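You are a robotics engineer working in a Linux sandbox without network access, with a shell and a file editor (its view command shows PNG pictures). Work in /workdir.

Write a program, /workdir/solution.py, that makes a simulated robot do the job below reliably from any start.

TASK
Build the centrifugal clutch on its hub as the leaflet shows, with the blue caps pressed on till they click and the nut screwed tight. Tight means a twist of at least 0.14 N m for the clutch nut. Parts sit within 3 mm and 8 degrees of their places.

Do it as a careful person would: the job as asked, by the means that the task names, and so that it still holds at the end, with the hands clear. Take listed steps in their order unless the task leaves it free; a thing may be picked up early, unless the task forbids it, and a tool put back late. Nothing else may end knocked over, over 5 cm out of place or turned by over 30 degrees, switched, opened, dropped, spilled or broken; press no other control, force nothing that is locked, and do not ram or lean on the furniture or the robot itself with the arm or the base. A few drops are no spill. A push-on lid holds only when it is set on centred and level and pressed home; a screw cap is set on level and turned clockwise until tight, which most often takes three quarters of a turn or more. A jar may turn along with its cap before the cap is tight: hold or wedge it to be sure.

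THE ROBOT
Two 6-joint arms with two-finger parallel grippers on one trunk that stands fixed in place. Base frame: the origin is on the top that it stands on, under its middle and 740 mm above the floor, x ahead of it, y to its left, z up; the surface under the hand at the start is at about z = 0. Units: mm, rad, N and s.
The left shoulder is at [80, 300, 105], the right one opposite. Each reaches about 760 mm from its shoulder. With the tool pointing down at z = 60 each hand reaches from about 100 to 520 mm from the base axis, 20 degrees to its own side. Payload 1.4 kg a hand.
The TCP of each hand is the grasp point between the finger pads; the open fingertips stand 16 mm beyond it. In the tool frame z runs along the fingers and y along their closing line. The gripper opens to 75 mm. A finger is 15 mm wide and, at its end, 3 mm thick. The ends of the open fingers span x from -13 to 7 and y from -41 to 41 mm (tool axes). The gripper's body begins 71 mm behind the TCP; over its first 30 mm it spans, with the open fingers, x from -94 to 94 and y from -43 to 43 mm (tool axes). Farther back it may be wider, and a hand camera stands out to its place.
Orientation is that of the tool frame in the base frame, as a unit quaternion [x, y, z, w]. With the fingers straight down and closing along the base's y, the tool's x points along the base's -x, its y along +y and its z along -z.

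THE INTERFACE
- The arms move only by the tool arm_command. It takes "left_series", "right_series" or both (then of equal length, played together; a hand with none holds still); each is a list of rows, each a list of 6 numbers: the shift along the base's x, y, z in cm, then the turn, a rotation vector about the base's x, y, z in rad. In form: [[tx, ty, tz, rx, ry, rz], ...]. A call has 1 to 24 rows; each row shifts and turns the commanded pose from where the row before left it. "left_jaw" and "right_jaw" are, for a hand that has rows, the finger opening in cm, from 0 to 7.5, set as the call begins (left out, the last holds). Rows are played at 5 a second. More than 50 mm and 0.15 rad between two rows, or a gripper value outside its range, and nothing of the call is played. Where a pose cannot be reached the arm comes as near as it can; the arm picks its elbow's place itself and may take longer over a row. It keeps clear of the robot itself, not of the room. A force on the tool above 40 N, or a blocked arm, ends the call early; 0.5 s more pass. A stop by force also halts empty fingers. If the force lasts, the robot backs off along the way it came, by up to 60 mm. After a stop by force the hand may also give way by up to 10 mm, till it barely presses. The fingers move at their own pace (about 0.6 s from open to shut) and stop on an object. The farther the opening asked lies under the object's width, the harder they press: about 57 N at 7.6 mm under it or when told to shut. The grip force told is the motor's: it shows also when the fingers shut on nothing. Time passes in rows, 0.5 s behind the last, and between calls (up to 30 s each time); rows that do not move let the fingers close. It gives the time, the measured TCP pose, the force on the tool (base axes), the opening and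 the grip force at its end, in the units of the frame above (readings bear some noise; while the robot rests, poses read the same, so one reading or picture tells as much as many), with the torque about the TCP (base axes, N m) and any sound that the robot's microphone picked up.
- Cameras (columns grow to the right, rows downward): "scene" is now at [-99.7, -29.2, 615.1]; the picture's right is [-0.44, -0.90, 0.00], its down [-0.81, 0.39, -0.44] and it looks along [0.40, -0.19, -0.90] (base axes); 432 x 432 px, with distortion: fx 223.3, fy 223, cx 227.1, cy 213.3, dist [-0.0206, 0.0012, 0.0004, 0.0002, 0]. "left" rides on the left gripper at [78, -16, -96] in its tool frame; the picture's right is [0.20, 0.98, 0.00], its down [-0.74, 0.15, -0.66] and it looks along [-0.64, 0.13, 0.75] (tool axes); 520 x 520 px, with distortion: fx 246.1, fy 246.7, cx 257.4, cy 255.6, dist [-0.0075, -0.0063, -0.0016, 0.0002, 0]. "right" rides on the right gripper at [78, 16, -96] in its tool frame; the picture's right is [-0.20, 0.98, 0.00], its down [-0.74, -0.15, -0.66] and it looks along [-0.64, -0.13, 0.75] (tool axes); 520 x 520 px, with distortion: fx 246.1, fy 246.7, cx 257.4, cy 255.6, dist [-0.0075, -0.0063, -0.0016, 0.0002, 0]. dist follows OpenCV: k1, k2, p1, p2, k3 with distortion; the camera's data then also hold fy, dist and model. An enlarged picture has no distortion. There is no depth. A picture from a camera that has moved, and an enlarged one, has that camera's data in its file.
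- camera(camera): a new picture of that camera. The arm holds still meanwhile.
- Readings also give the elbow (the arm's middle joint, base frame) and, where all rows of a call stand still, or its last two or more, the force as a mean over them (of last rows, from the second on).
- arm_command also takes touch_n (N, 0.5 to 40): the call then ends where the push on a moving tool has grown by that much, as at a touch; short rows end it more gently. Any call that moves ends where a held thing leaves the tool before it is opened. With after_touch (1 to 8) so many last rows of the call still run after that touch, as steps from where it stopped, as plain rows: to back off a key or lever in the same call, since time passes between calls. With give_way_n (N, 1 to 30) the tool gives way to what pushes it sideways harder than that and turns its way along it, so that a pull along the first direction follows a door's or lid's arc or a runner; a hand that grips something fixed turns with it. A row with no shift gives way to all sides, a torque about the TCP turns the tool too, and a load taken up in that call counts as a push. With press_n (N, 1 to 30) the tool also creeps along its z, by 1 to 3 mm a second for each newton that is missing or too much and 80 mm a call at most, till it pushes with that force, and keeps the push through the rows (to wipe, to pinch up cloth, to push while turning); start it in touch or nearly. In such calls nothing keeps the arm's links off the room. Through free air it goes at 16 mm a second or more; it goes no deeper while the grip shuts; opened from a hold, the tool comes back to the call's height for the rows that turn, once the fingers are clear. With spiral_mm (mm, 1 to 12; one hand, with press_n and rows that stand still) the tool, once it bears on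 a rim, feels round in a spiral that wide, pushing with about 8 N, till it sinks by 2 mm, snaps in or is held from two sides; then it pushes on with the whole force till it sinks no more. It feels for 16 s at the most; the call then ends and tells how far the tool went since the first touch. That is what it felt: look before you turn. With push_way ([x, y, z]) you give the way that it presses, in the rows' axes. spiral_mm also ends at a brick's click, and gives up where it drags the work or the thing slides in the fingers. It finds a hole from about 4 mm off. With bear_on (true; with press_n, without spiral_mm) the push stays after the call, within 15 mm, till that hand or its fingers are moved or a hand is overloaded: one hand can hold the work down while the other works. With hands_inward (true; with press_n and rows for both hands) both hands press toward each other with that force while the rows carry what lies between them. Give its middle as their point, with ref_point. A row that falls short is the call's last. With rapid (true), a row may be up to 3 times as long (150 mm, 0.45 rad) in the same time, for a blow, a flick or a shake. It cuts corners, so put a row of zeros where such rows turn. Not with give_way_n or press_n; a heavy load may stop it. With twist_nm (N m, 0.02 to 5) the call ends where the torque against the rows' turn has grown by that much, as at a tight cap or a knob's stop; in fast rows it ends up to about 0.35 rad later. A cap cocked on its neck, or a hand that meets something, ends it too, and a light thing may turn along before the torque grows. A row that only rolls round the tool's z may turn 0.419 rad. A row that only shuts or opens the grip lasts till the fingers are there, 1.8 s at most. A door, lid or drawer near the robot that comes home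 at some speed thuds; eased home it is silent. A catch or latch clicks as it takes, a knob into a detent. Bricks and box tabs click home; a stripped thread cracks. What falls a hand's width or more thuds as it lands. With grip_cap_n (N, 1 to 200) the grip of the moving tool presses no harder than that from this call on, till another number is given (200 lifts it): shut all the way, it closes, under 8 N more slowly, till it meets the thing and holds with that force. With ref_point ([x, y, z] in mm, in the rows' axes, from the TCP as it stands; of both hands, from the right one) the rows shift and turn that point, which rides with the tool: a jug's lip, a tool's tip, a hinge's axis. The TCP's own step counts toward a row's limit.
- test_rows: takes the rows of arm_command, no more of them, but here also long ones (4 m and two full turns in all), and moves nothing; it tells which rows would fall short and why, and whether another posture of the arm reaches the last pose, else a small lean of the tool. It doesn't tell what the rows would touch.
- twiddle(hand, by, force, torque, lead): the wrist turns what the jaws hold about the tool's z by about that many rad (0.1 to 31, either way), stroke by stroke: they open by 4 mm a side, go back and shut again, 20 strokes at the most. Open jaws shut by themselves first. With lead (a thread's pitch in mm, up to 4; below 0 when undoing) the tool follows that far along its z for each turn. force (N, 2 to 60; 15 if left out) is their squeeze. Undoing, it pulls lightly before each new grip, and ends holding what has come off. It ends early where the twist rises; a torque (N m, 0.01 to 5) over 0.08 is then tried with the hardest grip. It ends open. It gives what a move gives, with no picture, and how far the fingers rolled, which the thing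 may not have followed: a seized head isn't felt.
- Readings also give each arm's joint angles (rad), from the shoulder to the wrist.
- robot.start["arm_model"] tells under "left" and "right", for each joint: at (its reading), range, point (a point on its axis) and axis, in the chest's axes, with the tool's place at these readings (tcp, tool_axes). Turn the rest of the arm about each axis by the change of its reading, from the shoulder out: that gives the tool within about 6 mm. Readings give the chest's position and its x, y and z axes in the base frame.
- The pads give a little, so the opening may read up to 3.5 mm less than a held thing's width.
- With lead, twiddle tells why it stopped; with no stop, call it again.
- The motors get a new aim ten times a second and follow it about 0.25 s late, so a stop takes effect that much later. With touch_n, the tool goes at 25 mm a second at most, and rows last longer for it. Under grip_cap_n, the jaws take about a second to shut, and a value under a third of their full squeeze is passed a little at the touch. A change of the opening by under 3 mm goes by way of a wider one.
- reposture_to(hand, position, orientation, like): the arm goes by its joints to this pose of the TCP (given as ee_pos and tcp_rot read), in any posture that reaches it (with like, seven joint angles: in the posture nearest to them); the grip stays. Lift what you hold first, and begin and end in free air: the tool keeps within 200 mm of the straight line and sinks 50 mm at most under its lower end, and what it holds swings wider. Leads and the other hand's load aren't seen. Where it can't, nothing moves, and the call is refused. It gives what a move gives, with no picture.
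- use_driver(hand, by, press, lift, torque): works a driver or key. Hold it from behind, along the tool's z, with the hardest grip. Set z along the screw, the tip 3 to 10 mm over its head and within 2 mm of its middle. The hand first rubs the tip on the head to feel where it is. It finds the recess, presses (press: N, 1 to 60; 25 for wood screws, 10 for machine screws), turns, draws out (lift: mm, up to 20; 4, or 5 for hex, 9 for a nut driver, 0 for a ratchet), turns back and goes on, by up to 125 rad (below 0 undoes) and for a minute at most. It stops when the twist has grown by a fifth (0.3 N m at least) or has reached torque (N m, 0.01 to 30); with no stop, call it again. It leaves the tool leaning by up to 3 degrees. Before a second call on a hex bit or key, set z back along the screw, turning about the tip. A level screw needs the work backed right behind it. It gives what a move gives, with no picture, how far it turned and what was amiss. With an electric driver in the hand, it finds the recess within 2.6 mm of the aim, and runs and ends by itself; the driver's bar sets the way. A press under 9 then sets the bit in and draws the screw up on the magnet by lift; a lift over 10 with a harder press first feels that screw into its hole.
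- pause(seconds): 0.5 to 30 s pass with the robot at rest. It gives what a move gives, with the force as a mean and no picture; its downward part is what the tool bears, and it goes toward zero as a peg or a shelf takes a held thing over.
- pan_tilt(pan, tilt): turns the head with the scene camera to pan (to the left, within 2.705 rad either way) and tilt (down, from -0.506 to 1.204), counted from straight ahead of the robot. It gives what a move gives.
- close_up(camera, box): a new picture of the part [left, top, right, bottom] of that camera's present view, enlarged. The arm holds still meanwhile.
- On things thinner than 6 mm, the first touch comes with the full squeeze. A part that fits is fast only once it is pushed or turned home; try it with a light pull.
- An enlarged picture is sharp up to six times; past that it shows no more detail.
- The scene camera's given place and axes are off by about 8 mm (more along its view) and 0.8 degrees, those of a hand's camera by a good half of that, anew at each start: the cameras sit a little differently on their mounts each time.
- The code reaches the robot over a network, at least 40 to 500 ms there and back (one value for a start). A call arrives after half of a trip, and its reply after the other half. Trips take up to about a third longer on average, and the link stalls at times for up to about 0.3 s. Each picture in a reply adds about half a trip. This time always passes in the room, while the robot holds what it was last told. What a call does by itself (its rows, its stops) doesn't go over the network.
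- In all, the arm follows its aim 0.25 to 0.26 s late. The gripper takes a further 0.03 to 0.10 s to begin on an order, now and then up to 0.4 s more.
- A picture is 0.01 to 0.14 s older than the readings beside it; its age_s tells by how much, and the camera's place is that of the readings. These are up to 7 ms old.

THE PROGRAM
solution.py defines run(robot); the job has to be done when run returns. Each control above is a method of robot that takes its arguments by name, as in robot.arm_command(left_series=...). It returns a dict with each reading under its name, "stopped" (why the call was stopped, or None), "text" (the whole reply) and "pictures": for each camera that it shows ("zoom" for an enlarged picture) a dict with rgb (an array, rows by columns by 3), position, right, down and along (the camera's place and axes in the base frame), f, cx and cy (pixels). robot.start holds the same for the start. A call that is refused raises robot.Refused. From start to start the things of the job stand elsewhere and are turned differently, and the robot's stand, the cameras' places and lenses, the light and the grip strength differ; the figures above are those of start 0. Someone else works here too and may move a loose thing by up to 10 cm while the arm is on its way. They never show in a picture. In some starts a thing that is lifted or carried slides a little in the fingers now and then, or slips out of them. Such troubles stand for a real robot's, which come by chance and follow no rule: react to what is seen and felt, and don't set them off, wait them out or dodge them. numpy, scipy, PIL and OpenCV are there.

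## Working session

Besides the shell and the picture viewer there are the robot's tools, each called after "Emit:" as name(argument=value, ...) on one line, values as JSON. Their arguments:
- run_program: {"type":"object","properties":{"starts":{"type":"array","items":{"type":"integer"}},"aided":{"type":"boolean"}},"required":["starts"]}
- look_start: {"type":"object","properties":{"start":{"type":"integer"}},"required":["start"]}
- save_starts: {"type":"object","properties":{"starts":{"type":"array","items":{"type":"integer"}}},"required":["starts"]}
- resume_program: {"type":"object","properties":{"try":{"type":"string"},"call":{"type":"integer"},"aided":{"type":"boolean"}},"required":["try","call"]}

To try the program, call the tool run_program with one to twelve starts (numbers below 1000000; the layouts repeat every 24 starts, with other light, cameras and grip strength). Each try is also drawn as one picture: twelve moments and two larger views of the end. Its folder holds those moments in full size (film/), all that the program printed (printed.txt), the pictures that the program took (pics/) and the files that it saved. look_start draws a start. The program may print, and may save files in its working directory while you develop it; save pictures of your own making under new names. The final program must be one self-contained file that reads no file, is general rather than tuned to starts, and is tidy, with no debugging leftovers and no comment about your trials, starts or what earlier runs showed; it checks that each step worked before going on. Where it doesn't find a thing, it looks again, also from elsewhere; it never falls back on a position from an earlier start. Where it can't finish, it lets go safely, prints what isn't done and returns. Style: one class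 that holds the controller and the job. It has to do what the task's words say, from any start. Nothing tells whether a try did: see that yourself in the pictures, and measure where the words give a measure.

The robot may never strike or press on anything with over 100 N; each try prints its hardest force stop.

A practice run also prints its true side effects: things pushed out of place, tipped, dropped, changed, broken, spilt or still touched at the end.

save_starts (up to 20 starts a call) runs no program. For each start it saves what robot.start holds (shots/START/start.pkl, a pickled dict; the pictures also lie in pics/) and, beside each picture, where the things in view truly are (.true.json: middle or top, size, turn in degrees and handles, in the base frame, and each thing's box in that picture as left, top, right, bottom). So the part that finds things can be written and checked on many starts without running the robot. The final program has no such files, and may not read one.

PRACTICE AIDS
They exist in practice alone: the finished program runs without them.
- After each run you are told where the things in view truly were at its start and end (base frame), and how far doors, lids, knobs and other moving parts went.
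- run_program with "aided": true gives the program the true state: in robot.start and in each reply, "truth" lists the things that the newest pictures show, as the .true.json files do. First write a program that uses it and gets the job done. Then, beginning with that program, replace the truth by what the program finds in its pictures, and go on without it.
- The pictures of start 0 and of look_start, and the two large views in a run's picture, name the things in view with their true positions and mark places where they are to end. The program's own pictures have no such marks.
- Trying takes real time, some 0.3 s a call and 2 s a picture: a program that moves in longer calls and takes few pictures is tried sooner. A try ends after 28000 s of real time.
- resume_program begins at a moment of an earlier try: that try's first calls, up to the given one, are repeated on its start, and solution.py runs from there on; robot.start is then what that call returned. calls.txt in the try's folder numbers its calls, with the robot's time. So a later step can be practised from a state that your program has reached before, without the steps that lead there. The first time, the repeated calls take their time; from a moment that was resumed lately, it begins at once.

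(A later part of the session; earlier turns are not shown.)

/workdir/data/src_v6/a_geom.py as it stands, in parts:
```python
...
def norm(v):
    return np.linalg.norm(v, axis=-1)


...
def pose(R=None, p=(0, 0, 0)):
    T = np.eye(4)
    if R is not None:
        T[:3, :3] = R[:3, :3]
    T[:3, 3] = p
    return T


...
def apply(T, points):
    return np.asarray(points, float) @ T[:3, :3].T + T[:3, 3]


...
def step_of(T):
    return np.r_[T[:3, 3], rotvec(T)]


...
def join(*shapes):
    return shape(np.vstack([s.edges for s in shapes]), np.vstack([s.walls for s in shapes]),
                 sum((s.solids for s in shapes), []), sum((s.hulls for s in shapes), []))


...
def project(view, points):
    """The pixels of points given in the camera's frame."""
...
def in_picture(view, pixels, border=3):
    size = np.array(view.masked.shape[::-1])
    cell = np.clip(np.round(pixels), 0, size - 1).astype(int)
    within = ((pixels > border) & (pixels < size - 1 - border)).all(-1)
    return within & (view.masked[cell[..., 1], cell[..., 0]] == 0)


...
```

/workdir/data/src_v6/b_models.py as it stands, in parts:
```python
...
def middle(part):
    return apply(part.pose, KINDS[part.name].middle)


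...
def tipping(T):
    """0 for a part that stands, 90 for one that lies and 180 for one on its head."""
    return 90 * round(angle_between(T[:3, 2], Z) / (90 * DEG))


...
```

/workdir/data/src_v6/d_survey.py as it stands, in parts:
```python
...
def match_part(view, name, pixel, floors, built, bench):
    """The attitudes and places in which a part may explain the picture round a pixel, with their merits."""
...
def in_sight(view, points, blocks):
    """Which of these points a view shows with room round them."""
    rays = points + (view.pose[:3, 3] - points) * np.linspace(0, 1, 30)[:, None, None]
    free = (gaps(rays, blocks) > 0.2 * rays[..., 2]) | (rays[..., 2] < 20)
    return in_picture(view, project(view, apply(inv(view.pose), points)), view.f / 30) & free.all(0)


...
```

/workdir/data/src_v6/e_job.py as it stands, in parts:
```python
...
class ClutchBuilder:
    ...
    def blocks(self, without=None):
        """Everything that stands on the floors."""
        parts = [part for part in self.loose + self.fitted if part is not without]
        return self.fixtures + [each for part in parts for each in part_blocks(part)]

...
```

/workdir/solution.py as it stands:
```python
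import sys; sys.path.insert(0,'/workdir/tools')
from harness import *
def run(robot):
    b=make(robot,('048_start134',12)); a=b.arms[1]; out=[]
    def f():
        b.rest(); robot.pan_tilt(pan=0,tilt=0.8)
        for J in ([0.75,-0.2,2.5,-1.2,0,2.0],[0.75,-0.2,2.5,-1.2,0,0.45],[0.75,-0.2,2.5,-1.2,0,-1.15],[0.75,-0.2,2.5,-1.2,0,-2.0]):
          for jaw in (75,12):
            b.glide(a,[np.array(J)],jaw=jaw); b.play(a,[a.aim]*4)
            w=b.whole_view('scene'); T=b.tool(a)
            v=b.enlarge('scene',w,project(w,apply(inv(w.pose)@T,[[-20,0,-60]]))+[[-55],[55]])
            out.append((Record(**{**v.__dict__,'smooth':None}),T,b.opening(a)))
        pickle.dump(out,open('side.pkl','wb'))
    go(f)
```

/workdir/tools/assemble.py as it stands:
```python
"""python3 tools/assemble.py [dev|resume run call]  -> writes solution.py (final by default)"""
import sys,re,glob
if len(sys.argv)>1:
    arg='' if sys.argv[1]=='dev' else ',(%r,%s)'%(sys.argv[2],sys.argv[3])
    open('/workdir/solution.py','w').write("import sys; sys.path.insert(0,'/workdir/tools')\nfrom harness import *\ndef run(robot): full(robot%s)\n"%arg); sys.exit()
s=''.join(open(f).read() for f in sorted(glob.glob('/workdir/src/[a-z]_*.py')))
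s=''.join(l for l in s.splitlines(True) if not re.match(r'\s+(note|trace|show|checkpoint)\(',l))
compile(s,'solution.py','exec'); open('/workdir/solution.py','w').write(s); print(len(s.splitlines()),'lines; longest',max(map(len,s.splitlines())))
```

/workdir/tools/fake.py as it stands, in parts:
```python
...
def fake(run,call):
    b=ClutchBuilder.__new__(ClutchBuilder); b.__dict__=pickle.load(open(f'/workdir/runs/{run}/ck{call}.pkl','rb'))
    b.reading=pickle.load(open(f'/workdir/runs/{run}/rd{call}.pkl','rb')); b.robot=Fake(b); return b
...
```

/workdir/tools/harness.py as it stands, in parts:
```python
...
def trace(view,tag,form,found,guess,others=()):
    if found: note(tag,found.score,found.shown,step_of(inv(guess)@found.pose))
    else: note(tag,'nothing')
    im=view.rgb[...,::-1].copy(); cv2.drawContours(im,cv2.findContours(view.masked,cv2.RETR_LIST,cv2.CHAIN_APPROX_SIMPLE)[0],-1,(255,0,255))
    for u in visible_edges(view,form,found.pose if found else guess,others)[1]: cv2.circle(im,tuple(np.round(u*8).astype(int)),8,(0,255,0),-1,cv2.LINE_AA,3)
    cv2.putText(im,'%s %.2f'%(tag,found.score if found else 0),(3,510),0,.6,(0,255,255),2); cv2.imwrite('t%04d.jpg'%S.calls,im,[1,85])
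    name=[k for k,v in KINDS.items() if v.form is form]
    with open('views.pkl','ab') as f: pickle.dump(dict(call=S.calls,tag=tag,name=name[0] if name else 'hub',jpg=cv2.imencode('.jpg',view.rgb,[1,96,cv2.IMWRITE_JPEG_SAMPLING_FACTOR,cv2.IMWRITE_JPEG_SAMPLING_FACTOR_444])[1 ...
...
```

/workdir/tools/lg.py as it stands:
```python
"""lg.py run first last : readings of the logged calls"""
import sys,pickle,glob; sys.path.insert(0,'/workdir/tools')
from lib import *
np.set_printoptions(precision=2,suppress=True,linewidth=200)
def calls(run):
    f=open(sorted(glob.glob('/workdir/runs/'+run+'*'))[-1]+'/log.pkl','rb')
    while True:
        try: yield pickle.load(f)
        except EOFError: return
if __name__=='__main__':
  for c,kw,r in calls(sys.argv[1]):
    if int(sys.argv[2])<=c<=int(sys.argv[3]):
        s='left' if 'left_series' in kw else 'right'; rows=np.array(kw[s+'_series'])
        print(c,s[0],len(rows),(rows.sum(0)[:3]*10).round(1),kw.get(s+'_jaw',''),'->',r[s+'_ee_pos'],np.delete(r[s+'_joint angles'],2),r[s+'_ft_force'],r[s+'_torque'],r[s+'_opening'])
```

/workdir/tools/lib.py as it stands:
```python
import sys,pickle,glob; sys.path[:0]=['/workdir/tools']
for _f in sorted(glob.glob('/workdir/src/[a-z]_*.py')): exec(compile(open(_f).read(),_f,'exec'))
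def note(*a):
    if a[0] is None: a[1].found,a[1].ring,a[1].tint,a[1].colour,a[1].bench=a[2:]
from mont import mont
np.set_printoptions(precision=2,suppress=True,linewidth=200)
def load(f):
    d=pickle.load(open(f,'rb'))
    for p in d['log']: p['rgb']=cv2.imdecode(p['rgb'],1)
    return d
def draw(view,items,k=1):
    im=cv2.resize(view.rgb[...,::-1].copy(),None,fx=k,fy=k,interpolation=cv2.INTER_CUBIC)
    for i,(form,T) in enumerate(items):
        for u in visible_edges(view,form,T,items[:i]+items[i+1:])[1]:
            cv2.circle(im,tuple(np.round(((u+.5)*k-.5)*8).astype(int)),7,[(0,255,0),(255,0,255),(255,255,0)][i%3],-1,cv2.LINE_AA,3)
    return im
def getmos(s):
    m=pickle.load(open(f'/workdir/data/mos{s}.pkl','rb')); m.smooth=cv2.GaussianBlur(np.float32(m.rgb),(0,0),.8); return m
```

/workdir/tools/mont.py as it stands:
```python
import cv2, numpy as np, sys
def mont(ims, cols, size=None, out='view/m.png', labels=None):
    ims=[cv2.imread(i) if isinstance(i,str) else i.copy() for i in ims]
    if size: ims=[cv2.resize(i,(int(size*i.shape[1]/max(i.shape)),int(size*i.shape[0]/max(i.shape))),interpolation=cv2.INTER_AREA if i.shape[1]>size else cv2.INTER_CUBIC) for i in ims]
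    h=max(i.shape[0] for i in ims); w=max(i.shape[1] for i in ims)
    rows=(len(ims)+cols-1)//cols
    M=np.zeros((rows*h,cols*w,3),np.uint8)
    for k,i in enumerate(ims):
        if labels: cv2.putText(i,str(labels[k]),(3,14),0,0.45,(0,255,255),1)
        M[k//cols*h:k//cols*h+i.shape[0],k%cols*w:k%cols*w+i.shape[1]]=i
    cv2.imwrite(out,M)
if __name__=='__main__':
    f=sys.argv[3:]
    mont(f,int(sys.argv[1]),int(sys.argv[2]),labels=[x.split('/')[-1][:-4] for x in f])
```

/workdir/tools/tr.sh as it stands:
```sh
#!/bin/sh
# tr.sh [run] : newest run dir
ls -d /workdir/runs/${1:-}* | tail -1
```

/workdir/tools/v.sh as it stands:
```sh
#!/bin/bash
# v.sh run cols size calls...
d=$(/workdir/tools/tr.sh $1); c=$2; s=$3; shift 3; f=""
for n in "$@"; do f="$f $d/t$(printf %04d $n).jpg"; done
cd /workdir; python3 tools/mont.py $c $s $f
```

View /workdir/view/m.png

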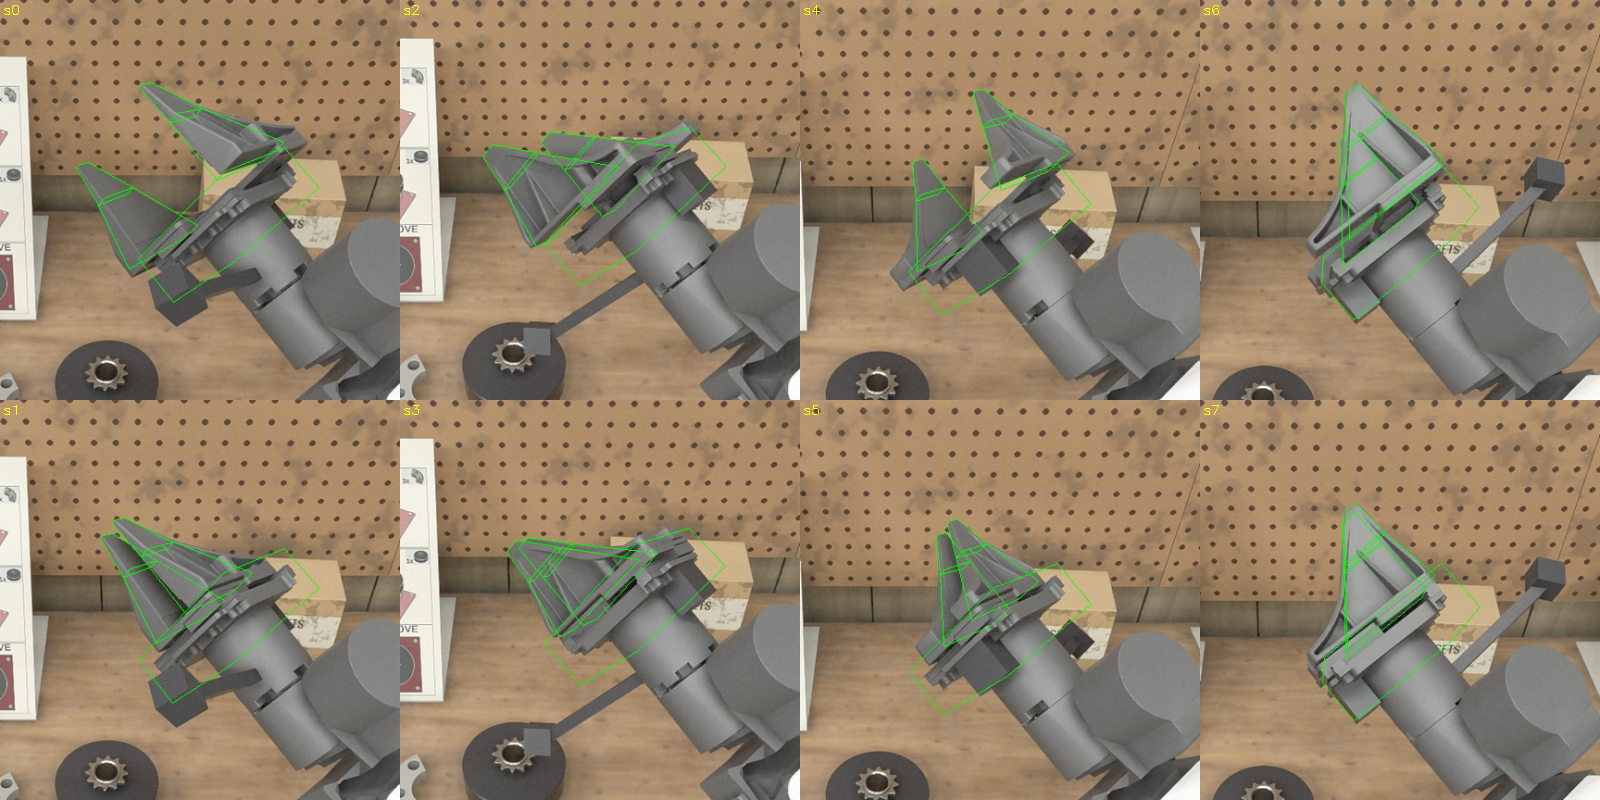

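```bash
cd /workdir && python3 tools/assemble.py dev; cat > /tmp/f.py <<'E'
import sys,glob,os; sys.path.insert(0,'/workdir/tools')
from lg import *
rows=[]
for d in sorted(glob.glob('runs/04[5-8]*')):
    if not os.path.exists(d+'/log.pkl'): continue
    L=open(d+'/trace.txt').read().splitlines(); log={c:(kw,r) for c,kw,r in calls(d[5:])}
    for l,m in zip(L,L[1:]):
        if ' pick shoe' in l and ' grip ' in m:
            c=int(m.split()[0]); kw,r=log[c]; s='left' if 'left_series' in kw else 'right'
            R=Rotation.from_quat(r[s+'_tcp_rot']).as_matrix()
            ld=[x for x in L if ' load ' in x and c<int(x.split()[0])<c+4]
            rows.append((np.arcsin(R[2,0])/DEG,r[s+'_opening'],log[c+1][1][s+'_opening'],d[-3:],l.split('shoe')[1],ld[0].split('load')[1] if ld else ''))
for r in sorted(rows):
    if abs(r[0])>11 or r[1]>30: print('%.0f %.1f %.1f %s %s %s'%r)
print(len(rows))
E
python3 /tmp/f.py
```

```text
-26 29.0 29.0 112  [-0.0 -0.2 0.4 0.1 0.0 -0.1]  0.68 0.91 [-0.3 0.8 0.4 -0.3 0.1 -2.1]
-17 29.0 29.0 108  [-0.7 0.2 0.4 0.0 0.3 -0.0]  0.84 0.86 [-0.9 0.5 -0.2 0.1 0.8 -1.4]
-14 29.0 29.0 102  [0.3 0.2 -0.2 -0.1 0.2 0.1]  0.82 0.86 [1.4 -1.4 1.6 -0.6 -0.2 1.9]
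-13 29.3 29.3 113  [-0.3 0.4 0.7 -0.0 0.3 -0.2]  0.81 0.81 [0.6 -0.3 1.3 -0.1 -0.1 1.4]
-13 29.0 29.0 121  [-0.5 0.0 -0.1 -0.0 -0.0 -0.2]  0.82 0.76 [0.7 0.1 -0.4 -0.0 0.2 1.3]
-11 29.2 29.2 132  [-1.1 -1.0 0.2 -0.1 0.1 0.0]  0.85 0.88 [0.6 -0.5 0.6 -0.3 0.3 2.3]
-11 29.1 29.1 139  [0.3 -0.2 -0.5 0.0 0.3 -0.0]  0.83 0.80 [0.2 -0.2 -0.3 -0.5 -0.1 -0.5]
-11 29.4 29.4 134  [-0.1 -0.0 0.4 0.0 -0.2 0.3]  0.82 0.89 [-1.1 1.0 1.1 -0.4 -0.0 -1.9]
17 31.1 30.8 136  [-0.0 -0.5 -0.6 -0.1 0.3 0.2]  0.76 0.86 [0.2 1.2 -1.2 0.4 -0.2 -0.5]
18 31.6 31.6 t96  [0.9 0.5 0.7 -0.6 0.0 -0.1]  0.77 0.89 [-0.6 2.1 1.9 -1.1 1.1 -1.8]
21 33.8 33.8 132  [-0.4 0.6 0.8 -0.4 -0.0 -0.4] 
23 31.7 31.7 110  [-0.0 -0.4 0.3 -0.2 -0.3 -0.2]  0.76 0.88 [1.9 -0.3 0.4 0.4 0.4 2.2]
24 31.2 31.2 119  [-0.5 -0.4 0.6 -0.3 0.1 0.1]  0.82 0.88 [1.2 0.8 1.3 0.1 0.9 3.4]
24 31.0 31.0 143  [0.8 0.5 -0.7 -0.1 0.0 -0.3]  0.81 0.88 [0.8 0.6 -3.9 0.2 0.9 0.3]
25 31.5 31.5 142  [-0.2 -0.6 0.7 0.3 0.0 -0.2]  0.74 0.86 [0.2 1.7 1.0 -0.0 0.3 -2.8]
28 33.9 32.5 142  [3.0 0.6 -0.4 -0.2 2.4 -0.1] 
110
```

```bash
cd /workdir && g(){ echo "== $1"; awk -v a=$2 -v b=$3 '$1>=a && $1<=b' runs/048_start$1/trace.txt | grep -v "every row" | cut -c1-130; }; g 143 389 403; g 143 477 493; g 143 656 667; python3 tools/lg.py 048_start143 398 404; python3 tools/lg.py 048_start143 664 667;  ls runs/048_start143/t0{39,40,48,49,65,66,69}*.jpg | xargs -n1 basename | tr '\n' ' '
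```

```text
== 143
390 lag [0.1 -0.3 -2.2 0.7 0.1 -0.2]
391 sight 5.2 0.85 0.97 [0.5 -0.9 -0.5 0.3 -0.0 -0.2]
394 sight 1.7 0.88 0.90 [-0.1 -0.0 0.2 -0.0 0.0 0.0]
398 pick plate [-0.4 -1.0 -0.2 0.1 -0.4 0.2]
399 grip 47.90 44.00
401 load 0.83 0.78 [0.2 0.1 -0.1 0.1 -0.3 0.2]
403 TEXT arm_command stopped in row 7 (right hand): the held thing left the tool; the commanded pose is now the measured one
403 lag [129.1 -314.7 -21.7 -3.4 1.9 1.5]
403 TROUBLE the right arm was stopped: stopped in row 7 (right hand): the held thing left the tool; the commanded pose is now the 
== 143
478 lag [0.7 2.1 0.3 0.2 0.3 0.1]
479 sight 5.2 0.86 0.94 [0.2 -0.4 0.4 0.1 0.0 -0.0]
482 sight 1.6 0.87 0.91 [0.1 0.0 0.1 0.0 0.0 -0.0]
485 pick plate [0.1 -0.7 -0.8 0.2 -0.3 -0.0]
486 grip 47.90 44.10
488 load 0.84 0.77 [-0.3 -0.1 -0.2 -0.3 -0.2 0.0]
490 lag [1.9 0.1 1.1 0.2 0.3 -0.1]
491 load 0.20 0.76 [0.1 -0.2 0.4 -0.7 0.8 1.2]
491 TROUBLE the plate does not sit right in the fingers
492 lag [-4.0 -1.8 -2.1 -0.1 -1.2 0.5]
493 SETDOWN 2.15 2.82 [-0.2 0.0 -1.0] [0.5 2.1 4.6]
== 143
656 close bearing 0.76 90 -> 0.45 90 0.48 0.93 0.84 0.00
656 SURVEY 4 bearing 0.76Th ~bearing 0.53
656 PLAN bearing inf 5.32
657 lag [-3.6 0.2 1.6 -0.1 0.3 0.4]
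658 sight 5.3 0.91 0.95 [1.0 -0.7 -2.4 -1.0 0.4 -0.0]
660 sight 1.9 0.88 0.95 [-0.1 0.2 -0.1 0.1 0.1 0.0]
662 pick bearing [0.3 0.2 0.2 0.2 -0.3 -0.3]
663 grip 22.10 31.30
665 load 0.86 0.72 [0.0 0.8 -0.8 0.5 0.2 -0.0]
666 TEXT arm_command stopped in row 8 (left hand): the held thing left the tool; the commanded pose is now the measured one
666 lag [85.7 168.1 -106.4 -5.7 14.9 -125.6]
666 TROUBLE the left arm was stopped: stopped in row 8 (left hand): the held thing left the tool; the commanded pose is now the me
398 r 1 [-0.2  0.9 -0.2]  -> [133.3, -454.0, 19.4] [-1.02 -0.26  2.47  0.89  1.47 -0.95] [0.3, -0.7, 2.4] [0.09, 0.01, -0.02] 59.1
399 r 1 [0. 0. 0.] 0.0 -> [132.6, -452.7, 19.3] [-1.01 -0.27  2.47  0.89  1.47 -0.94] [0.6, -1.1, 2.9] [0.18, 0.08, 0.02] 47.9
400 r 4 [ 0.  0. 14.]  -> [130.4, -448.8, 29.3] [-1.01 -0.29  2.44  0.96  1.47 -0.94] [-0.2, 0.8, -1.8] [-0.02, 0.0, -0.03] 47.9
403 r 20 [179.  316.6 103.3]  -> [163.4, -441.0, 149.0] [-0.84 -0.28  1.96  1.43  1.49 -0.77] [0.2, -2.9, 1.9] [0.06, 0.04, 0.11] 0.0
404 r 1 [-0.  0.  0.]  -> [162.8, -441.1, 149.2] [-0.85 -0.28  1.96  1.43  1.48 -0.77] [-0.2, 0.5, -0.2] [0.0, 0.0, -0.02] 0.0
664 l 4 [ 0.  0. 14.]  -> [280.5, 259.3, 32.6] [-0.41  0.19  2.3   0.97  0.97  1.06] [4.0, 2.5, -2.2] [-0.01, 0.01, -0.03] 22.1
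666 l 24 [ -87.8 -235.2   69.8]  -> [273.5, 224.4, 109.3] [-0.19 -0.02  2.11  1.24  1.04  0.93] [-1.2, 0.0, -0.4] [0.0, 0.0, -0.01] 0.0
667 l 1 [0. 0. 0.]  -> [273.9, 224.5, 109.7] [-0.19 -0.02  2.1   1.24  1.04  0.93] [-1.6, 0.4, -0.3] [0.03, 0.02, 0.02] 0.0
t0391.jpg t0394.jpg t0401.jpg t0482.jpg t0488.jpg t0491.jpg t0656.jpg t0658.jpg t0660.jpg t0665.jpg t0694.jpg 
```

```bash
cd /workdir && python3 tools/lg.py 048_start143 487 494; tools/v.sh 048_start143 4 380 401 488 491 656 665 694 730 754
```

```text
487 r 4 [ 0.  0. 14.]  -> [127.2, -398.3, 29.8] [-0.83 -0.51  2.57  1.02  1.49 -0.76] [-0.5, 0.5, -2.2] [-0.1, 0.05, -0.03] 47.9
490 r 19 [179.8 264.4 104.3]  -> [308.1, -133.5, 134.8] [0.56 0.17 1.58 1.31 1.66 0.6 ] [1.2, -0.4, -0.4] [-0.01, 0.02, 0.0] 47.5
492 r 16 [-165.8  174.9  -95.7]  -> [145.1, 44.4, 41.6] [1.32 0.39 1.67 0.94 1.58 0.07] [0.6, 0.3, 2.2] [-0.05, 0.0, -0.02] 47.5
493 r 6 [  0.    0.  -24.7]  -> [144.9, 46.1, 24.3] [1.32 0.41 1.72 0.86 1.57 0.07] [0.5, 2.1, 4.6] [-0.03, 0.23, -0.04] 46.5
494 r 1 [-0.2  1.7  7.4]  -> [143.8, 45.6, 24.7] [1.32 0.4  1.74 0.85 1.57 0.06] [-0.4, -4.5, -0.5] [0.02, 0.01, -0.07] 46.5
```

View /workdir/view/m.png

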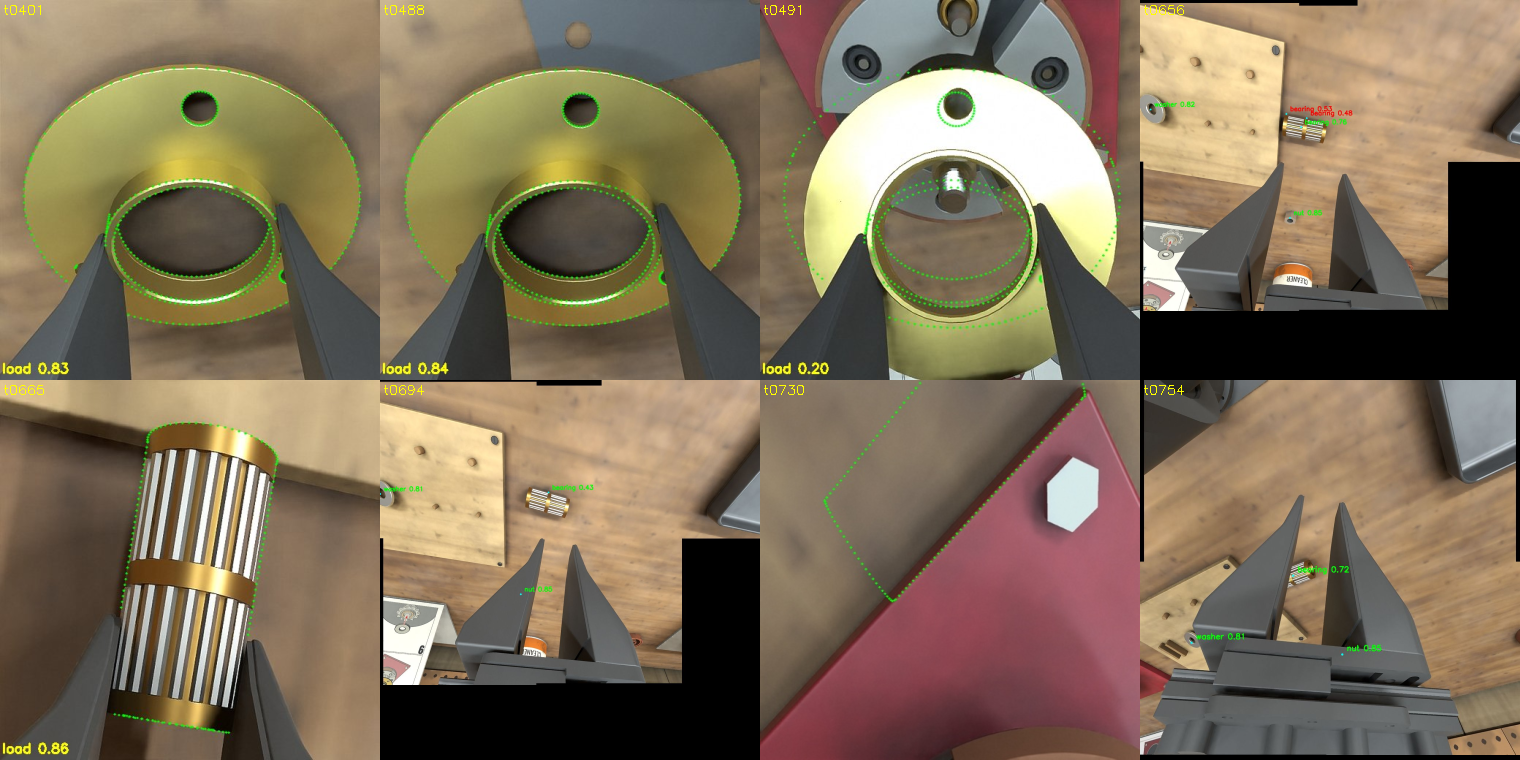

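```bash
cd /workdir && cat > /tmp/g.py <<'E'
import sys; sys.path.insert(0,'/workdir/tools')
from lg import *
for c,kw,r in calls('048_start143'):
    if c==490: print((np.cumsum(np.array(kw['right_series'])[:,:3],0)*10+[127,-398,33]).round().T)
E
python3 /tmp/g.py; cat tools/cl.py; sed -n 95,380p src/a_geom.py
```

```text
[[ 124.  124.  124.  125.  145.  166.  188.  210.  231.  251.  269.  284.  297.  305.  308.  307.  307.  307.  307.]
 [-398. -397. -397. -396. -394. -389. -380. -367. -350. -330. -305. -277. -245. -210. -173. -134. -134. -134. -134.]
 [  61.   91.  121.  151.  156.  160.  163.  165.  167.  167.  166.  165.  163.  159.  155.  150.  140.  137.  137.]]
"""re-run match_part on saved close views: cl.py run:call ..."""
from det import *
ims=[]
for a in sys.argv[1:]:
    r,c=a.split(':'); d='runs/'+r; m,p=pickle.load(open(f'{d}/cl{c}.pkl','rb')); m.smooth=cv2.GaussianBlur(np.float32(m.rgb),(0,0),.8)
    ck=pickle.load(open(glob.glob(d+'/ck*')[0],'rb')); f=sorted(match_part(m,p.name,project(m,apply(inv(m.pose),middle(p))),ck['floors'],[(JIG,ck['hub'])],np.median(m.rgb,(0,1))),key=lambda q:-q.merit)
    print(a,['%.2f t%d %s'%(q.found.score,tipping(q.pose),(inv(m.pose@q.found.pose)@q.pose)[:3,3].round(1)) for q in f])
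    T=f[0].found.pose; n=crop(m,project(m,apply(T,KINDS[p.name].middle)),1.5*KINDS[p.name].span*m.f/T[2,3]); k=480/len(n.rgb); im=cv2.resize(n.rgb[...,::-1],(480,480),interpolation=cv2.INTER_CUBIC)
    for u in visible_edges(n,KINDS[p.name].form,T)[1]: cv2.circle(im,tuple(np.round(((u+.5)*k-.5)*8).astype(int)),8,(0,255,0),-1,cv2.LINE_AA,3)
    ims.append(im)
ims+=[ims[0]*0]*(-len(ims)%4); cv2.imwrite('view/m.png',np.vstack([np.hstack(ims[i:i+4]) for i in range(0,len(ims),4)]))


# ---------------------------------------------------------------- shapes
# A shape has sharp edges (point, tangent), samples of its round walls for
# their outline (x, y, radius, z, slope), and upright solids that hide things.

def shape(edges=(), walls=(), solids=(), hulls=()):
    return Record(edges=np.reshape(edges, (-1, 6)), walls=np.reshape(walls, (-1, 5)),
                  solids=list(solids), hulls=list(hulls))


def join(*shapes):
    return shape(np.vstack([s.edges for s in shapes]), np.vstack([s.walls for s in shapes]),
                 sum((s.solids for s in shapes), []), sum((s.hulls for s in shapes), []))


def lifted(form, z):
    solids = [Record(**{**vars(solid), "z0": solid.z0 + z, "z1": solid.z1 + z}) for solid in form.solids]
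    return shape(form.edges + [0, 0, z, 0, 0, 0], form.walls + [0, 0, 0, z, 0], solids)


def fractions(length, step):
    n = max(1, int(round(length / step)))
    return (np.arange(n) + 0.5) / n


def line(a, b, step=1.5):
    a, b = np.asarray(a, float), np.asarray(b, float)
    t = fractions(norm(b - a), step)[:, None]
    return shape(np.c_[a + t * (b - a), np.tile(unit(b - a), (len(t), 1))])


def rim(radius, z, at=(0, 0)):
    a = 2 * np.pi * fractions(18 * np.sqrt(radius), 1)
    return shape(np.c_[at + polar(radius, a), np.full(len(a), z), polar(1, a + np.pi / 2), 0 * a])


def tube(radius, z0, z1, at=(0, 0), bore=0.0, top_radius=None, step=1.0):
    """A round wall without its rims."""
    top_radius = radius if top_radius is None else top_radius
    slope = (radius - top_radius) / (z1 - z0)
    walls = [(*at, radius + t * (top_radius - radius), z0 + t * (z1 - z0), slope)
             for t in fractions(z1 - z0, step)]
    solid = Record(at=np.array(at, float), radius=min(radius, top_radius), bore=bore,
                   z0=z0, z1=z1, inside=None)
    return shape(walls=walls, solids=[solid])


def prism(corners, z0, z1, step=1.5):
    """An upright prism over a polygon."""
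    corners = np.asarray(corners, float)
    ahead = np.roll(corners, -1, 0) - corners
    sharp = (unit(ahead) * unit(np.roll(ahead, 1, 0))).sum(1) < 0.8
    lines = [line((*c, z), (*(c + d), z), step) for c, d in zip(corners, ahead) for z in (z0, z1)]
    lines += [line((*c, z0), (*c, z1), step) for c in corners[sharp]]
    radius = norm(corners).max() + 1
    inside = np.zeros((int(8 * radius) + 1,) * 2, np.uint8)
    cv2.fillPoly(inside, [np.round(4 * (corners + radius)).astype(np.int32)], 1)
    solid = Record(at=np.zeros(2), radius=radius, bore=0.0, z0=z0, z1=z1,
                   inside=cv2.erode(inside, np.ones((3, 3), np.uint8)) > 0)
    return join(*lines, shape(solids=[solid]))


def outline(form, eye):
    """Points and tangents of all the edges and contours of a shape seen from eye."""
    found = [form.edges]
    if len(form.walls):
        at, (radius, z, slope) = form.walls[:, :2], form.walls[:, 2:].T
        cosine = (radius - slope * (eye[2] - z)) / np.maximum(norm(eye[:2] - at), 1e-6)
        seen = np.abs(cosine) < 0.95
        for side in (-1, 1):
            out = polar(1, heading((eye[:2] - at).T) + side * np.arccos(np.clip(cosine, -1, 1)))
            tangent = unit(np.c_[-slope[:, None] * out, np.ones(len(z))])
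            found.append(np.c_[at + radius[:, None] * out, z, tangent][seen])
    for hull in form.hulls:
        rays = (hull - eye) @ swing(Z, unit(hull.mean(0) - eye))
        ring = hull[cv2.convexHull(np.float32(rays[:, :2] / rays[:, 2:] * 1000), returnPoints=False)[:, 0]]
        found += [line(a, b, 0.8).edges for a, b in zip(ring, np.roll(ring, -1, 0))
                  if max(a[2], b[2]) > hull[:, 2].min() + 1]
    return np.vstack(found)


def hidden(form, points, eye, margin):
    """Which points have one of the shape's solids, grown by margin, between them and eye."""
    ray = eye - points
    rise = np.where(np.abs(ray[:, 2]) < 1e-6, 1e-6, ray[:, 2])
    run = np.maximum((ray[:, :2] ** 2).sum(1), 1e-9)
    result = np.zeros(len(points), bool)
    for solid in form.solids:
        ta, tb = (solid.z0 + 0.1 - points[:, 2]) / rise, (solid.z1 - 0.1 - points[:, 2]) / rise
        t0, t1 = np.maximum(np.minimum(ta, tb), 0), np.minimum(np.maximum(ta, tb), 1)
        start = points[:, :2] - solid.at
        nearest = np.clip(-(start * ray[:, :2]).sum(1) / run, t0, t1)
        hit = (t0 < t1) & (norm(start + nearest[:, None] * ray[:, :2]) < solid.radius + margin)
        if hit.any() and (solid.bore or solid.inside is not None):
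            t = t0[hit, None] + (t1 - t0)[hit, None] * np.linspace(0, 1, 12)
            path = start[hit, None] + t[..., None] * ray[hit, None, :2]
            if solid.inside is None:
                hit[hit] = norm(path).max(1) > solid.bore - margin
            else:
                cell = np.clip(np.round(4 * (path + solid.radius)), 0, len(solid.inside) - 1).astype(int)
                hit[hit] = solid.inside[cell[..., 1], cell[..., 0]].any(1)
        result |= hit
    for hull in form.hulls if margin > 0 else ():
        faces = ConvexHull(hull).equations
        outside, rate = points @ faces[:, :3].T + faces[:, 3] - margin, ray @ faces[:, :3].T + 1e-9
        result |= np.where(rate < 0, -outside / rate, 0).max(1) < np.where(rate > 0, -outside / rate, 1).min(1)
    return result


# ---------------------------------------------------------------- pictures

def make_view(picture):
    """A picture with its lens and the camera's pose as the robot reads it."""
    axes = np.array([picture["right"], picture["down"], picture["along"]]).T
    lens = np.array([[picture["f"], 0, picture["cx"]],
                     [0, picture.get("fy", picture["f"]), picture["cy"]], [0, 0, 1]])
    return Record(rgb=picture["rgb"], smooth=cv2.GaussianBlur(np.float32(picture["rgb"]), (0, 0), 0.8),
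                  lens=lens, f=picture["f"], dist=np.array(picture.get("dist", np.zeros(5)), float),
                  pose=pose(Rotation.from_matrix(axes).as_matrix(), picture["position"]),
                  masked=np.zeros(picture["rgb"].shape[:2], np.uint8))


def crop(view, pixel, half):
    left, top = np.maximum(np.round(pixel - half), 0).astype(int)
    box = np.s_[top:top + int(2 * half), left:left + int(2 * half)]
    return Record(rgb=view.rgb[box], smooth=view.smooth[box], masked=view.masked[box], f=view.f, dist=view.dist,
                  lens=view.lens - [[0, 0, left], [0, 0, top], [0, 0, 0]], pose=view.pose)


def project(view, points):
    """The pixels of points given in the camera's frame."""
    points = np.asarray(points, float)
    xy = np.clip(points[..., :2] / np.maximum(points[..., 2:], 1), -1.7, 1.7)
    if view.dist.any():
        k1, k2, p1, p2, k3 = view.dist
        x, y, r2 = xy[..., 0], xy[..., 1], (xy ** 2).sum(-1)
        gain = 1 + r2 * (k1 + r2 * (k2 + r2 * k3))
        xy = np.stack([x * gain + 2 * p1 * x * y + p2 * (r2 + 2 * x * x),
                       y * gain + 2 * p2 * x * y + p1 * (r2 + 2 * y * y)], -1)
    return xy * np.diag(view.lens)[:2] + view.lens[:2, 2]


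def on_plane(view, pixels, z):
    """Where the rays through these pixels meet the level plane at height z."""
    xy = cv2.undistortPoints(np.array(pixels, float).reshape(-1, 1, 2), view.lens, view.dist)[:, 0]
    rays = np.c_[xy, np.ones(len(xy))] @ view.pose[:3, :3].T
    return view.pose[:3, 3] + rays * (z - view.pose[2, 3]) / np.minimum(rays[:, 2:], -1e-3)


def sample(image, pixels):
    pixels = np.float32(pixels)
    return cv2.remap(image, pixels[..., 0], pixels[..., 1], cv2.INTER_LINEAR,
                     borderMode=cv2.BORDER_REPLICATE)


def in_picture(view, pixels, border=3):
    size = np.array(view.masked.shape[::-1])
    cell = np.clip(np.round(pixels), 0, size - 1).astype(int)
    within = ((pixels > border) & (pixels < size - 1 - border)).all(-1)
    return within & (view.masked[cell[..., 1], cell[..., 0]] == 0)


def visible_edges(view, form, T, others=()):
    """Points, pixels and picture normals of the edges that a shape at T shows to the camera."""
    eye = inv(T)[:3, 3]
    edges = outline(form, eye)
    points = apply(T, edges[:, :3])
    pixels = project(view, points)
    along = project(view, points + edges[:, 3:] @ T[:3, :3].T * 0.1) - pixels
    keep = in_picture(view, pixels) & (points[:, 2] > 20)
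    keep &= norm(along) > 0.02 * view.f / np.maximum(points[:, 2], 20)
    keep[keep] = ~hidden(form, edges[keep, :3], eye, -0.1)
    for other, where in others:
        back = inv(where)
        keep[keep] = ~hidden(other, apply(back, points[keep]), back[:3, 3], 0.6)
    return edges[keep, :3], pixels[keep], unit(along[keep]) @ [[0, 1], [-1, 0]]


def edge_profiles(view, pixels, normals, reach):
    """The colour contrast across each edge point, for offsets from -reach to reach."""
    offsets = np.arange(-reach - 1, reach + 2)
    across = pixels[:, None] + offsets[:, None] * normals[:, None]
    side = (normals @ [[0, 1.3], [-1.3, 0]])[:, None]
    colour = sum(sample(view.smooth, across + k * side) for k in (-1, 0, 1)) / 3
    level = colour[:, 1:-1].mean(-1)
    return norm(colour[:, 2:] - colour[:, :-2]) / np.sqrt((level + 25) / 125) / 2


def nearest_edges(view, pixels, normals, reach):
    """For each point the offset of the likeliest picture edge, and how much it counts."""
    span = int(np.ceil(reach)) + 1
    contrast = edge_profiles(view, pixels, normals, span)
    before, here, after = contrast[:, :-2], contrast[:, 1:-1], contrast[:, 2:]
    offsets = np.arange(1 - span, span)
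    strength = np.where((here >= before) & (here > after), np.clip(here - 1.3, 0, None), 0)
    strength = strength / (strength + 2.5)
    best = (strength * np.exp(-(offsets / (0.8 * reach)) ** 2)).argmax(1)
    a, b, c, weight = (v[np.arange(len(best)), best] for v in (before, here, after, strength))
    return offsets[best] + np.clip((c - a) / np.maximum(2 * (2 * b - a - c), 1e-6), -0.5, 0.5), weight


def fit(view, form, T, spread, reach, others=(), prior=None):
    """Fit a shape's pose T (camera frame) to the picture's edges.

    spread holds the six standard deviations of the pose about prior in the shape's own axes,
    and reach is how many pixels the first guess may be off. Of the shape's edges, shown is the share
    that nothing else hides, and the score is the share of those that the picture confirms.
    """
    prior = T if prior is None else prior
    stiffness = np.diag(1 / np.square(spread)) if np.ndim(spread) == 1 else np.linalg.inv(spread)
    reaches = [max(2.5, reach * 0.62 ** k) for k in range(3 + int(np.log(max(reach / 2.5, 1)) / 0.48))]
    for reach in reaches:
        points, pixels, normals = visible_edges(view, form, T, others)
        if len(points) < 12:
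            return Record(pose=prior, score=0.0, shown=0.0, info=np.zeros((6, 6)))
        offset, weight = nearest_edges(view, pixels, normals, reach)
        seen = apply(T, points)
        pull = np.c_[normals, -(normals * seen[:, :2]).sum(1) / seen[:, 2]] * view.f / seen[:, 2:]
        pull = pull @ T[:3, :3]
        J = np.c_[pull, np.cross(points, pull)]
        drift, step = step_of(inv(prior) @ T), np.zeros(6)
        for scale in (0.6, 0.4, 0.3):
            w = weight / (1 + ((offset - J @ step) / (scale * reach)) ** 2) ** 2 / (0.6 * reach) ** 2
            info = J.T @ (J * w[:, None])
            step = np.linalg.solve(info + stiffness, J.T @ (w * offset) - stiffness @ drift)
        T = T @ nudge(step)
    eye = inv(T)[:3, 3]
    crowded = np.exp(-cdist(pixels, pixels, "sqeuclidean") * (T[2, 3] / view.f / 1.7) ** 2).sum(1)
    score = np.average(np.minimum(1.5 * weight, 1) * np.exp(-((offset - J @ step) / 1.3) ** 2), weights=1 / crowded)
    shown = len(points) / max(np.sum(~hidden(form, outline(form, eye)[:, :3], eye, -0.1)), 1)
    return Record(pose=T, score=score, shown=shown, info=info)


def edge_field(image):
    """Per pixel the edge direction as a doubled-angle vector, long where the edge is clear."""
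    image = cv2.GaussianBlur(np.float32(image), (0, 0), 0.7)
    gx, gy = (cv2.Sobel(image, -1, dx, 1 - dx, scale=1 / 8) for dx in (1, 0))
    xx, yy, xy = (gx * gx).sum(-1), (gy * gy).sum(-1), (gx * gy).sum(-1)
    floor = 0.4 * (image.mean(-1) + 25)
    return np.dstack([xx - yy, 2 * xy]) / (xx + yy + floor)[..., None]


def match_edges(field, pixels, normals, centre):
    """For each place of the field, how well edges drawn round centre match when moved there."""
    half = int(np.abs(pixels - centre).max()) + 2
    cells = np.round(pixels - centre).astype(int) + half
    kernel = np.zeros((2 * half + 1, 2 * half + 1, 2), np.float32)
    np.add.at(kernel, (cells[:, 1], cells[:, 0]), polar(1 / len(cells), 2 * heading(normals.T)))
    return sum(cv2.filter2D(field[..., k], -1, kernel[..., k], borderType=cv2.BORDER_CONSTANT)
               for k in (0, 1))


def search(view, form, guesses, radius, grain, others=(), keep=3):
    """The best poses among the guesses (camera frame), each slid sideways by up to radius."""
    scale = min(1.0, guesses[0][2, 3] / view.f / grain)
    field = edge_field(cv2.resize(view.rgb, None, fx=scale, fy=scale, interpolation=cv2.INTER_AREA))
    field[cv2.resize(view.masked, field.shape[1::-1], interpolation=cv2.INTER_NEAREST) > 0] = 0
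    grid = np.dstack(np.meshgrid(np.arange(field.shape[1]), np.arange(field.shape[0])))
    unmasked = Record(**{**vars(view), "masked": np.zeros_like(view.masked)})
    found = []
    for T in guesses:
        points, pixels, normals = visible_edges(unmasked, form, T, others)
        if len(points) < 12:
            continue
        pixels = (pixels + 0.5) * scale - 0.5
        centre, cell = np.round(pixels.mean(0)), apply(T, points.mean(0))[2] / view.f / scale
        away = norm(grid - centre) * cell / radius
        score = np.where(away < 1, match_edges(field, pixels, normals, centre) * (1 - 0.15 * away ** 2), -1)
        for _ in range(keep):
            row, column = np.unravel_index(score.argmax(), score.shape)
            found.append((score[row, column], shift(*(grid[row, column] - centre) * cell, 0) @ T))
            score[max(row - 3, 0):row + 4, max(column - 3, 0):column + 4] = -1
    return [T for _, T in sorted(found, key=lambda item: -item[0])[:keep]]


def locate(view, form, guesses, radius, grain, spread, others=(), keep=3):
    """The best fit, beginning at the middle guess or wherever a search round the guesses leads."""
    starts = [guesses[len(guesses) // 2], *search(view, form, guesses, radius, grain, others, keep)]
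    reach = max(3.0, 2.2 * grain * view.f / starts[0][2, 3])
    found = best(fit(view, form, T, spread, reach, others) for T in starts)
    return best([found, fit(view, form, found.pose, spread, 3 * reach, others)]) if radius > 10 else found


def best(fits):
    return max(fits, key=lambda found: found.score)
```

```bash
cd /workdir && cat > /tmp/h.py <<'E'
import sys,time,glob,os; sys.path.insert(0,'/workdir/tools')
from fake import *
import lib
def loadsv(f):
    m=pickle.load(open(f,'rb')); m.rgb=cv2.imdecode(m.rgb,1); m.smooth=cv2.GaussianBlur(np.float32(m.rgb),(0,0),.8); m.masked=cv2.dilate(cv2.erode(np.uint8(m.rgb.max(-1)<3),np.ones((21,21))),np.ones((29,29))); return m
def views(d):
    f=open(d+'/views.pkl','rb')
    while True:
        try: v=pickle.load(f)
        except EOFError: return
        yield v
def mk(v):
    rgb=cv2.imdecode(v['jpg'],1); return Record(rgb=rgb,smooth=cv2.GaussianBlur(np.float32(rgb),(0,0),.8),lens=v['lens'],f=v['lens'][0,0],dist=np.zeros(5),masked=cv2.imdecode(v['mask'],0),pose=np.eye(4))
if __name__=='__main__':
  B2=join(BEARING,*[rim(11.4,z) for z in (4.2,21.9,26.2,43.9)])
  for d in sorted(glob.glob('runs/04[1-8]*')):
    if not os.path.exists(d+'/trace.txt'): continue
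    for l in open(d+'/trace.txt'):
        if ' close bearing' in l:
            m,p=pickle.load(open(f'{d}/cl{l.split()[0]}.pkl','rb')); m.smooth=cv2.GaussianBlur(np.float32(m.rgb),(0,0),.8); ck=pickle.load(open(glob.glob(d+'/ck*')[0],'rb')); o=[]
            for F in (BEARING,B2):
                KINDS['bearing'].form=F
                f=sorted(match_part(m,p.name,project(m,apply(inv(m.pose),middle(p))),ck['floors'],[(JIG,ck['hub'])],np.median(m.rgb,(0,1))),key=lambda q:-q.merit)
                o.append('%.2f t%d'%(f[0].merit,tipping(f[0].pose)) if f else '-')
            print(d[5:],l.strip()[:30],o)
  R=[]
  for d in sorted(glob.glob('runs/048*')):
    for v in views(d):
        if v['name']=='bearing' and v['found'].score>.4:
            m=mk(v); a,b=[fit(m,F,v['found'].pose,[2,2,2,.03,.03,.001],3) for F in (BEARING,B2)]
            R.append([a.score,b.score,*(step_of(inv(a.pose)@b.pose)/UNITS[6:12])])
  R=np.array(R); print(len(R),R.mean(0),R.std(0),R.min(0))
E
python3 /tmp/h.py
```

```text
041_start31 536 close bearing 0.91 0 -> 0. ['0.92 t0', '0.86 t0']
042_start34 573 close bearing 0.83 0 -> 0. ['0.78 t0', '0.74 t0']
046_start99 475 close bearing 0.92 0 -> 0. ['0.94 t0', '0.84 t0']
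047_start119 685 close bearing 0.89 90 -> 0 ['0.63 t90', '0.66 t90']
047_start119 749 close bearing 0.89 90 -> 0 ['0.63 t90', '0.67 t90']
047_start119 770 close bearing 0.88 0 -> 0. ['0.94 t0', '0.86 t0']
048_start143 656 close bearing 0.76 90 -> 0 ['0.45 t90', '0.77 t90']
048_start143 694 close bearing 0.59 90 -> ['-', '0.81 t90']
048_start143 730 close bearing 0.48 90 -> 0 ['0.43 t90', '-']
048_start143 731 close bearing 0.45 90 -> ['0.39 t90', '-']
048_start143 754 close bearing 0.62 90 -> 0 ['0.72 t90', '0.61 t90']
048_start143 789 close bearing 0.94 0 -> 0. ['0.91 t0', '0.83 t0']
73 [ 0.8   0.76  0.01 -0.01  0.1  -0.02  0.01  0.  ] [0.08 0.06 0.11 0.09 0.05 0.08 0.05 0.  ] [ 0.66  0.62 -0.35 -0.25 -0.02 -0.31 -0.15 -0.  ]
```

```bash
cd /workdir && cat tools/ed.py; cat > /tmp/i.py <<'E'
import sys; sys.path.insert(0,'/tmp')
from h import *
m,p=pickle.load(open('runs/048_start134/cl357.pkl','rb')); P=middle(p); print(P)
b=fake('048_start134',153); ims=[]
for f in sorted(glob.glob('runs/048_start134/sv*.pkl'),key=lambda f:int(f.split('/sv')[1][:-4])):
    c=int(f.split('/sv')[1][:-4])
    if c>357: break
    v=loadsv(f); u=project(v,apply(inv(v.pose),P))
    if in_picture(v,u):
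        im=cv2.resize(cv2.getRectSubPix(v.rgb,(int(80*v.f/norm(P-v.pose[:3,3])),)*2,tuple(map(float,u)))[...,::-1],(250,250)); cv2.putText(im,'%d %s'%(c,in_sight(v,P[None]*[1,1,0],b.blocks())),(3,20),0,.6,(0,255,255),2); ims.append(im)
ims+=[ims[0]*0]*(-len(ims)%6); cv2.imwrite('view/m.png',np.vstack([np.hstack(ims[i:i+6]) for i in range(0,len(ims),6)]))
print(norm(b.area-P*[1,1,0]).min())
E
python3 /tmp/i.py
```

```text
def edit(f,*pairs):
    s=open(f).read()
    for a,b in zip(pairs[::2],pairs[1::2]):
        if isinstance(a,tuple):
            assert s.count(a[0])==1,(s.count(a[0]),a[0]); i=s.index(a[0]); j=s.index(a[1],i+1) if a[1] else len(s); s=s[:i]+b+s[j:]
        else:
            assert s.count(a)==1,(s.count(a),a); s=s.replace(a,b)
    open(f,'w').write(s)
[ 23.82 563.17   6.81]
0.9167564237068974
```

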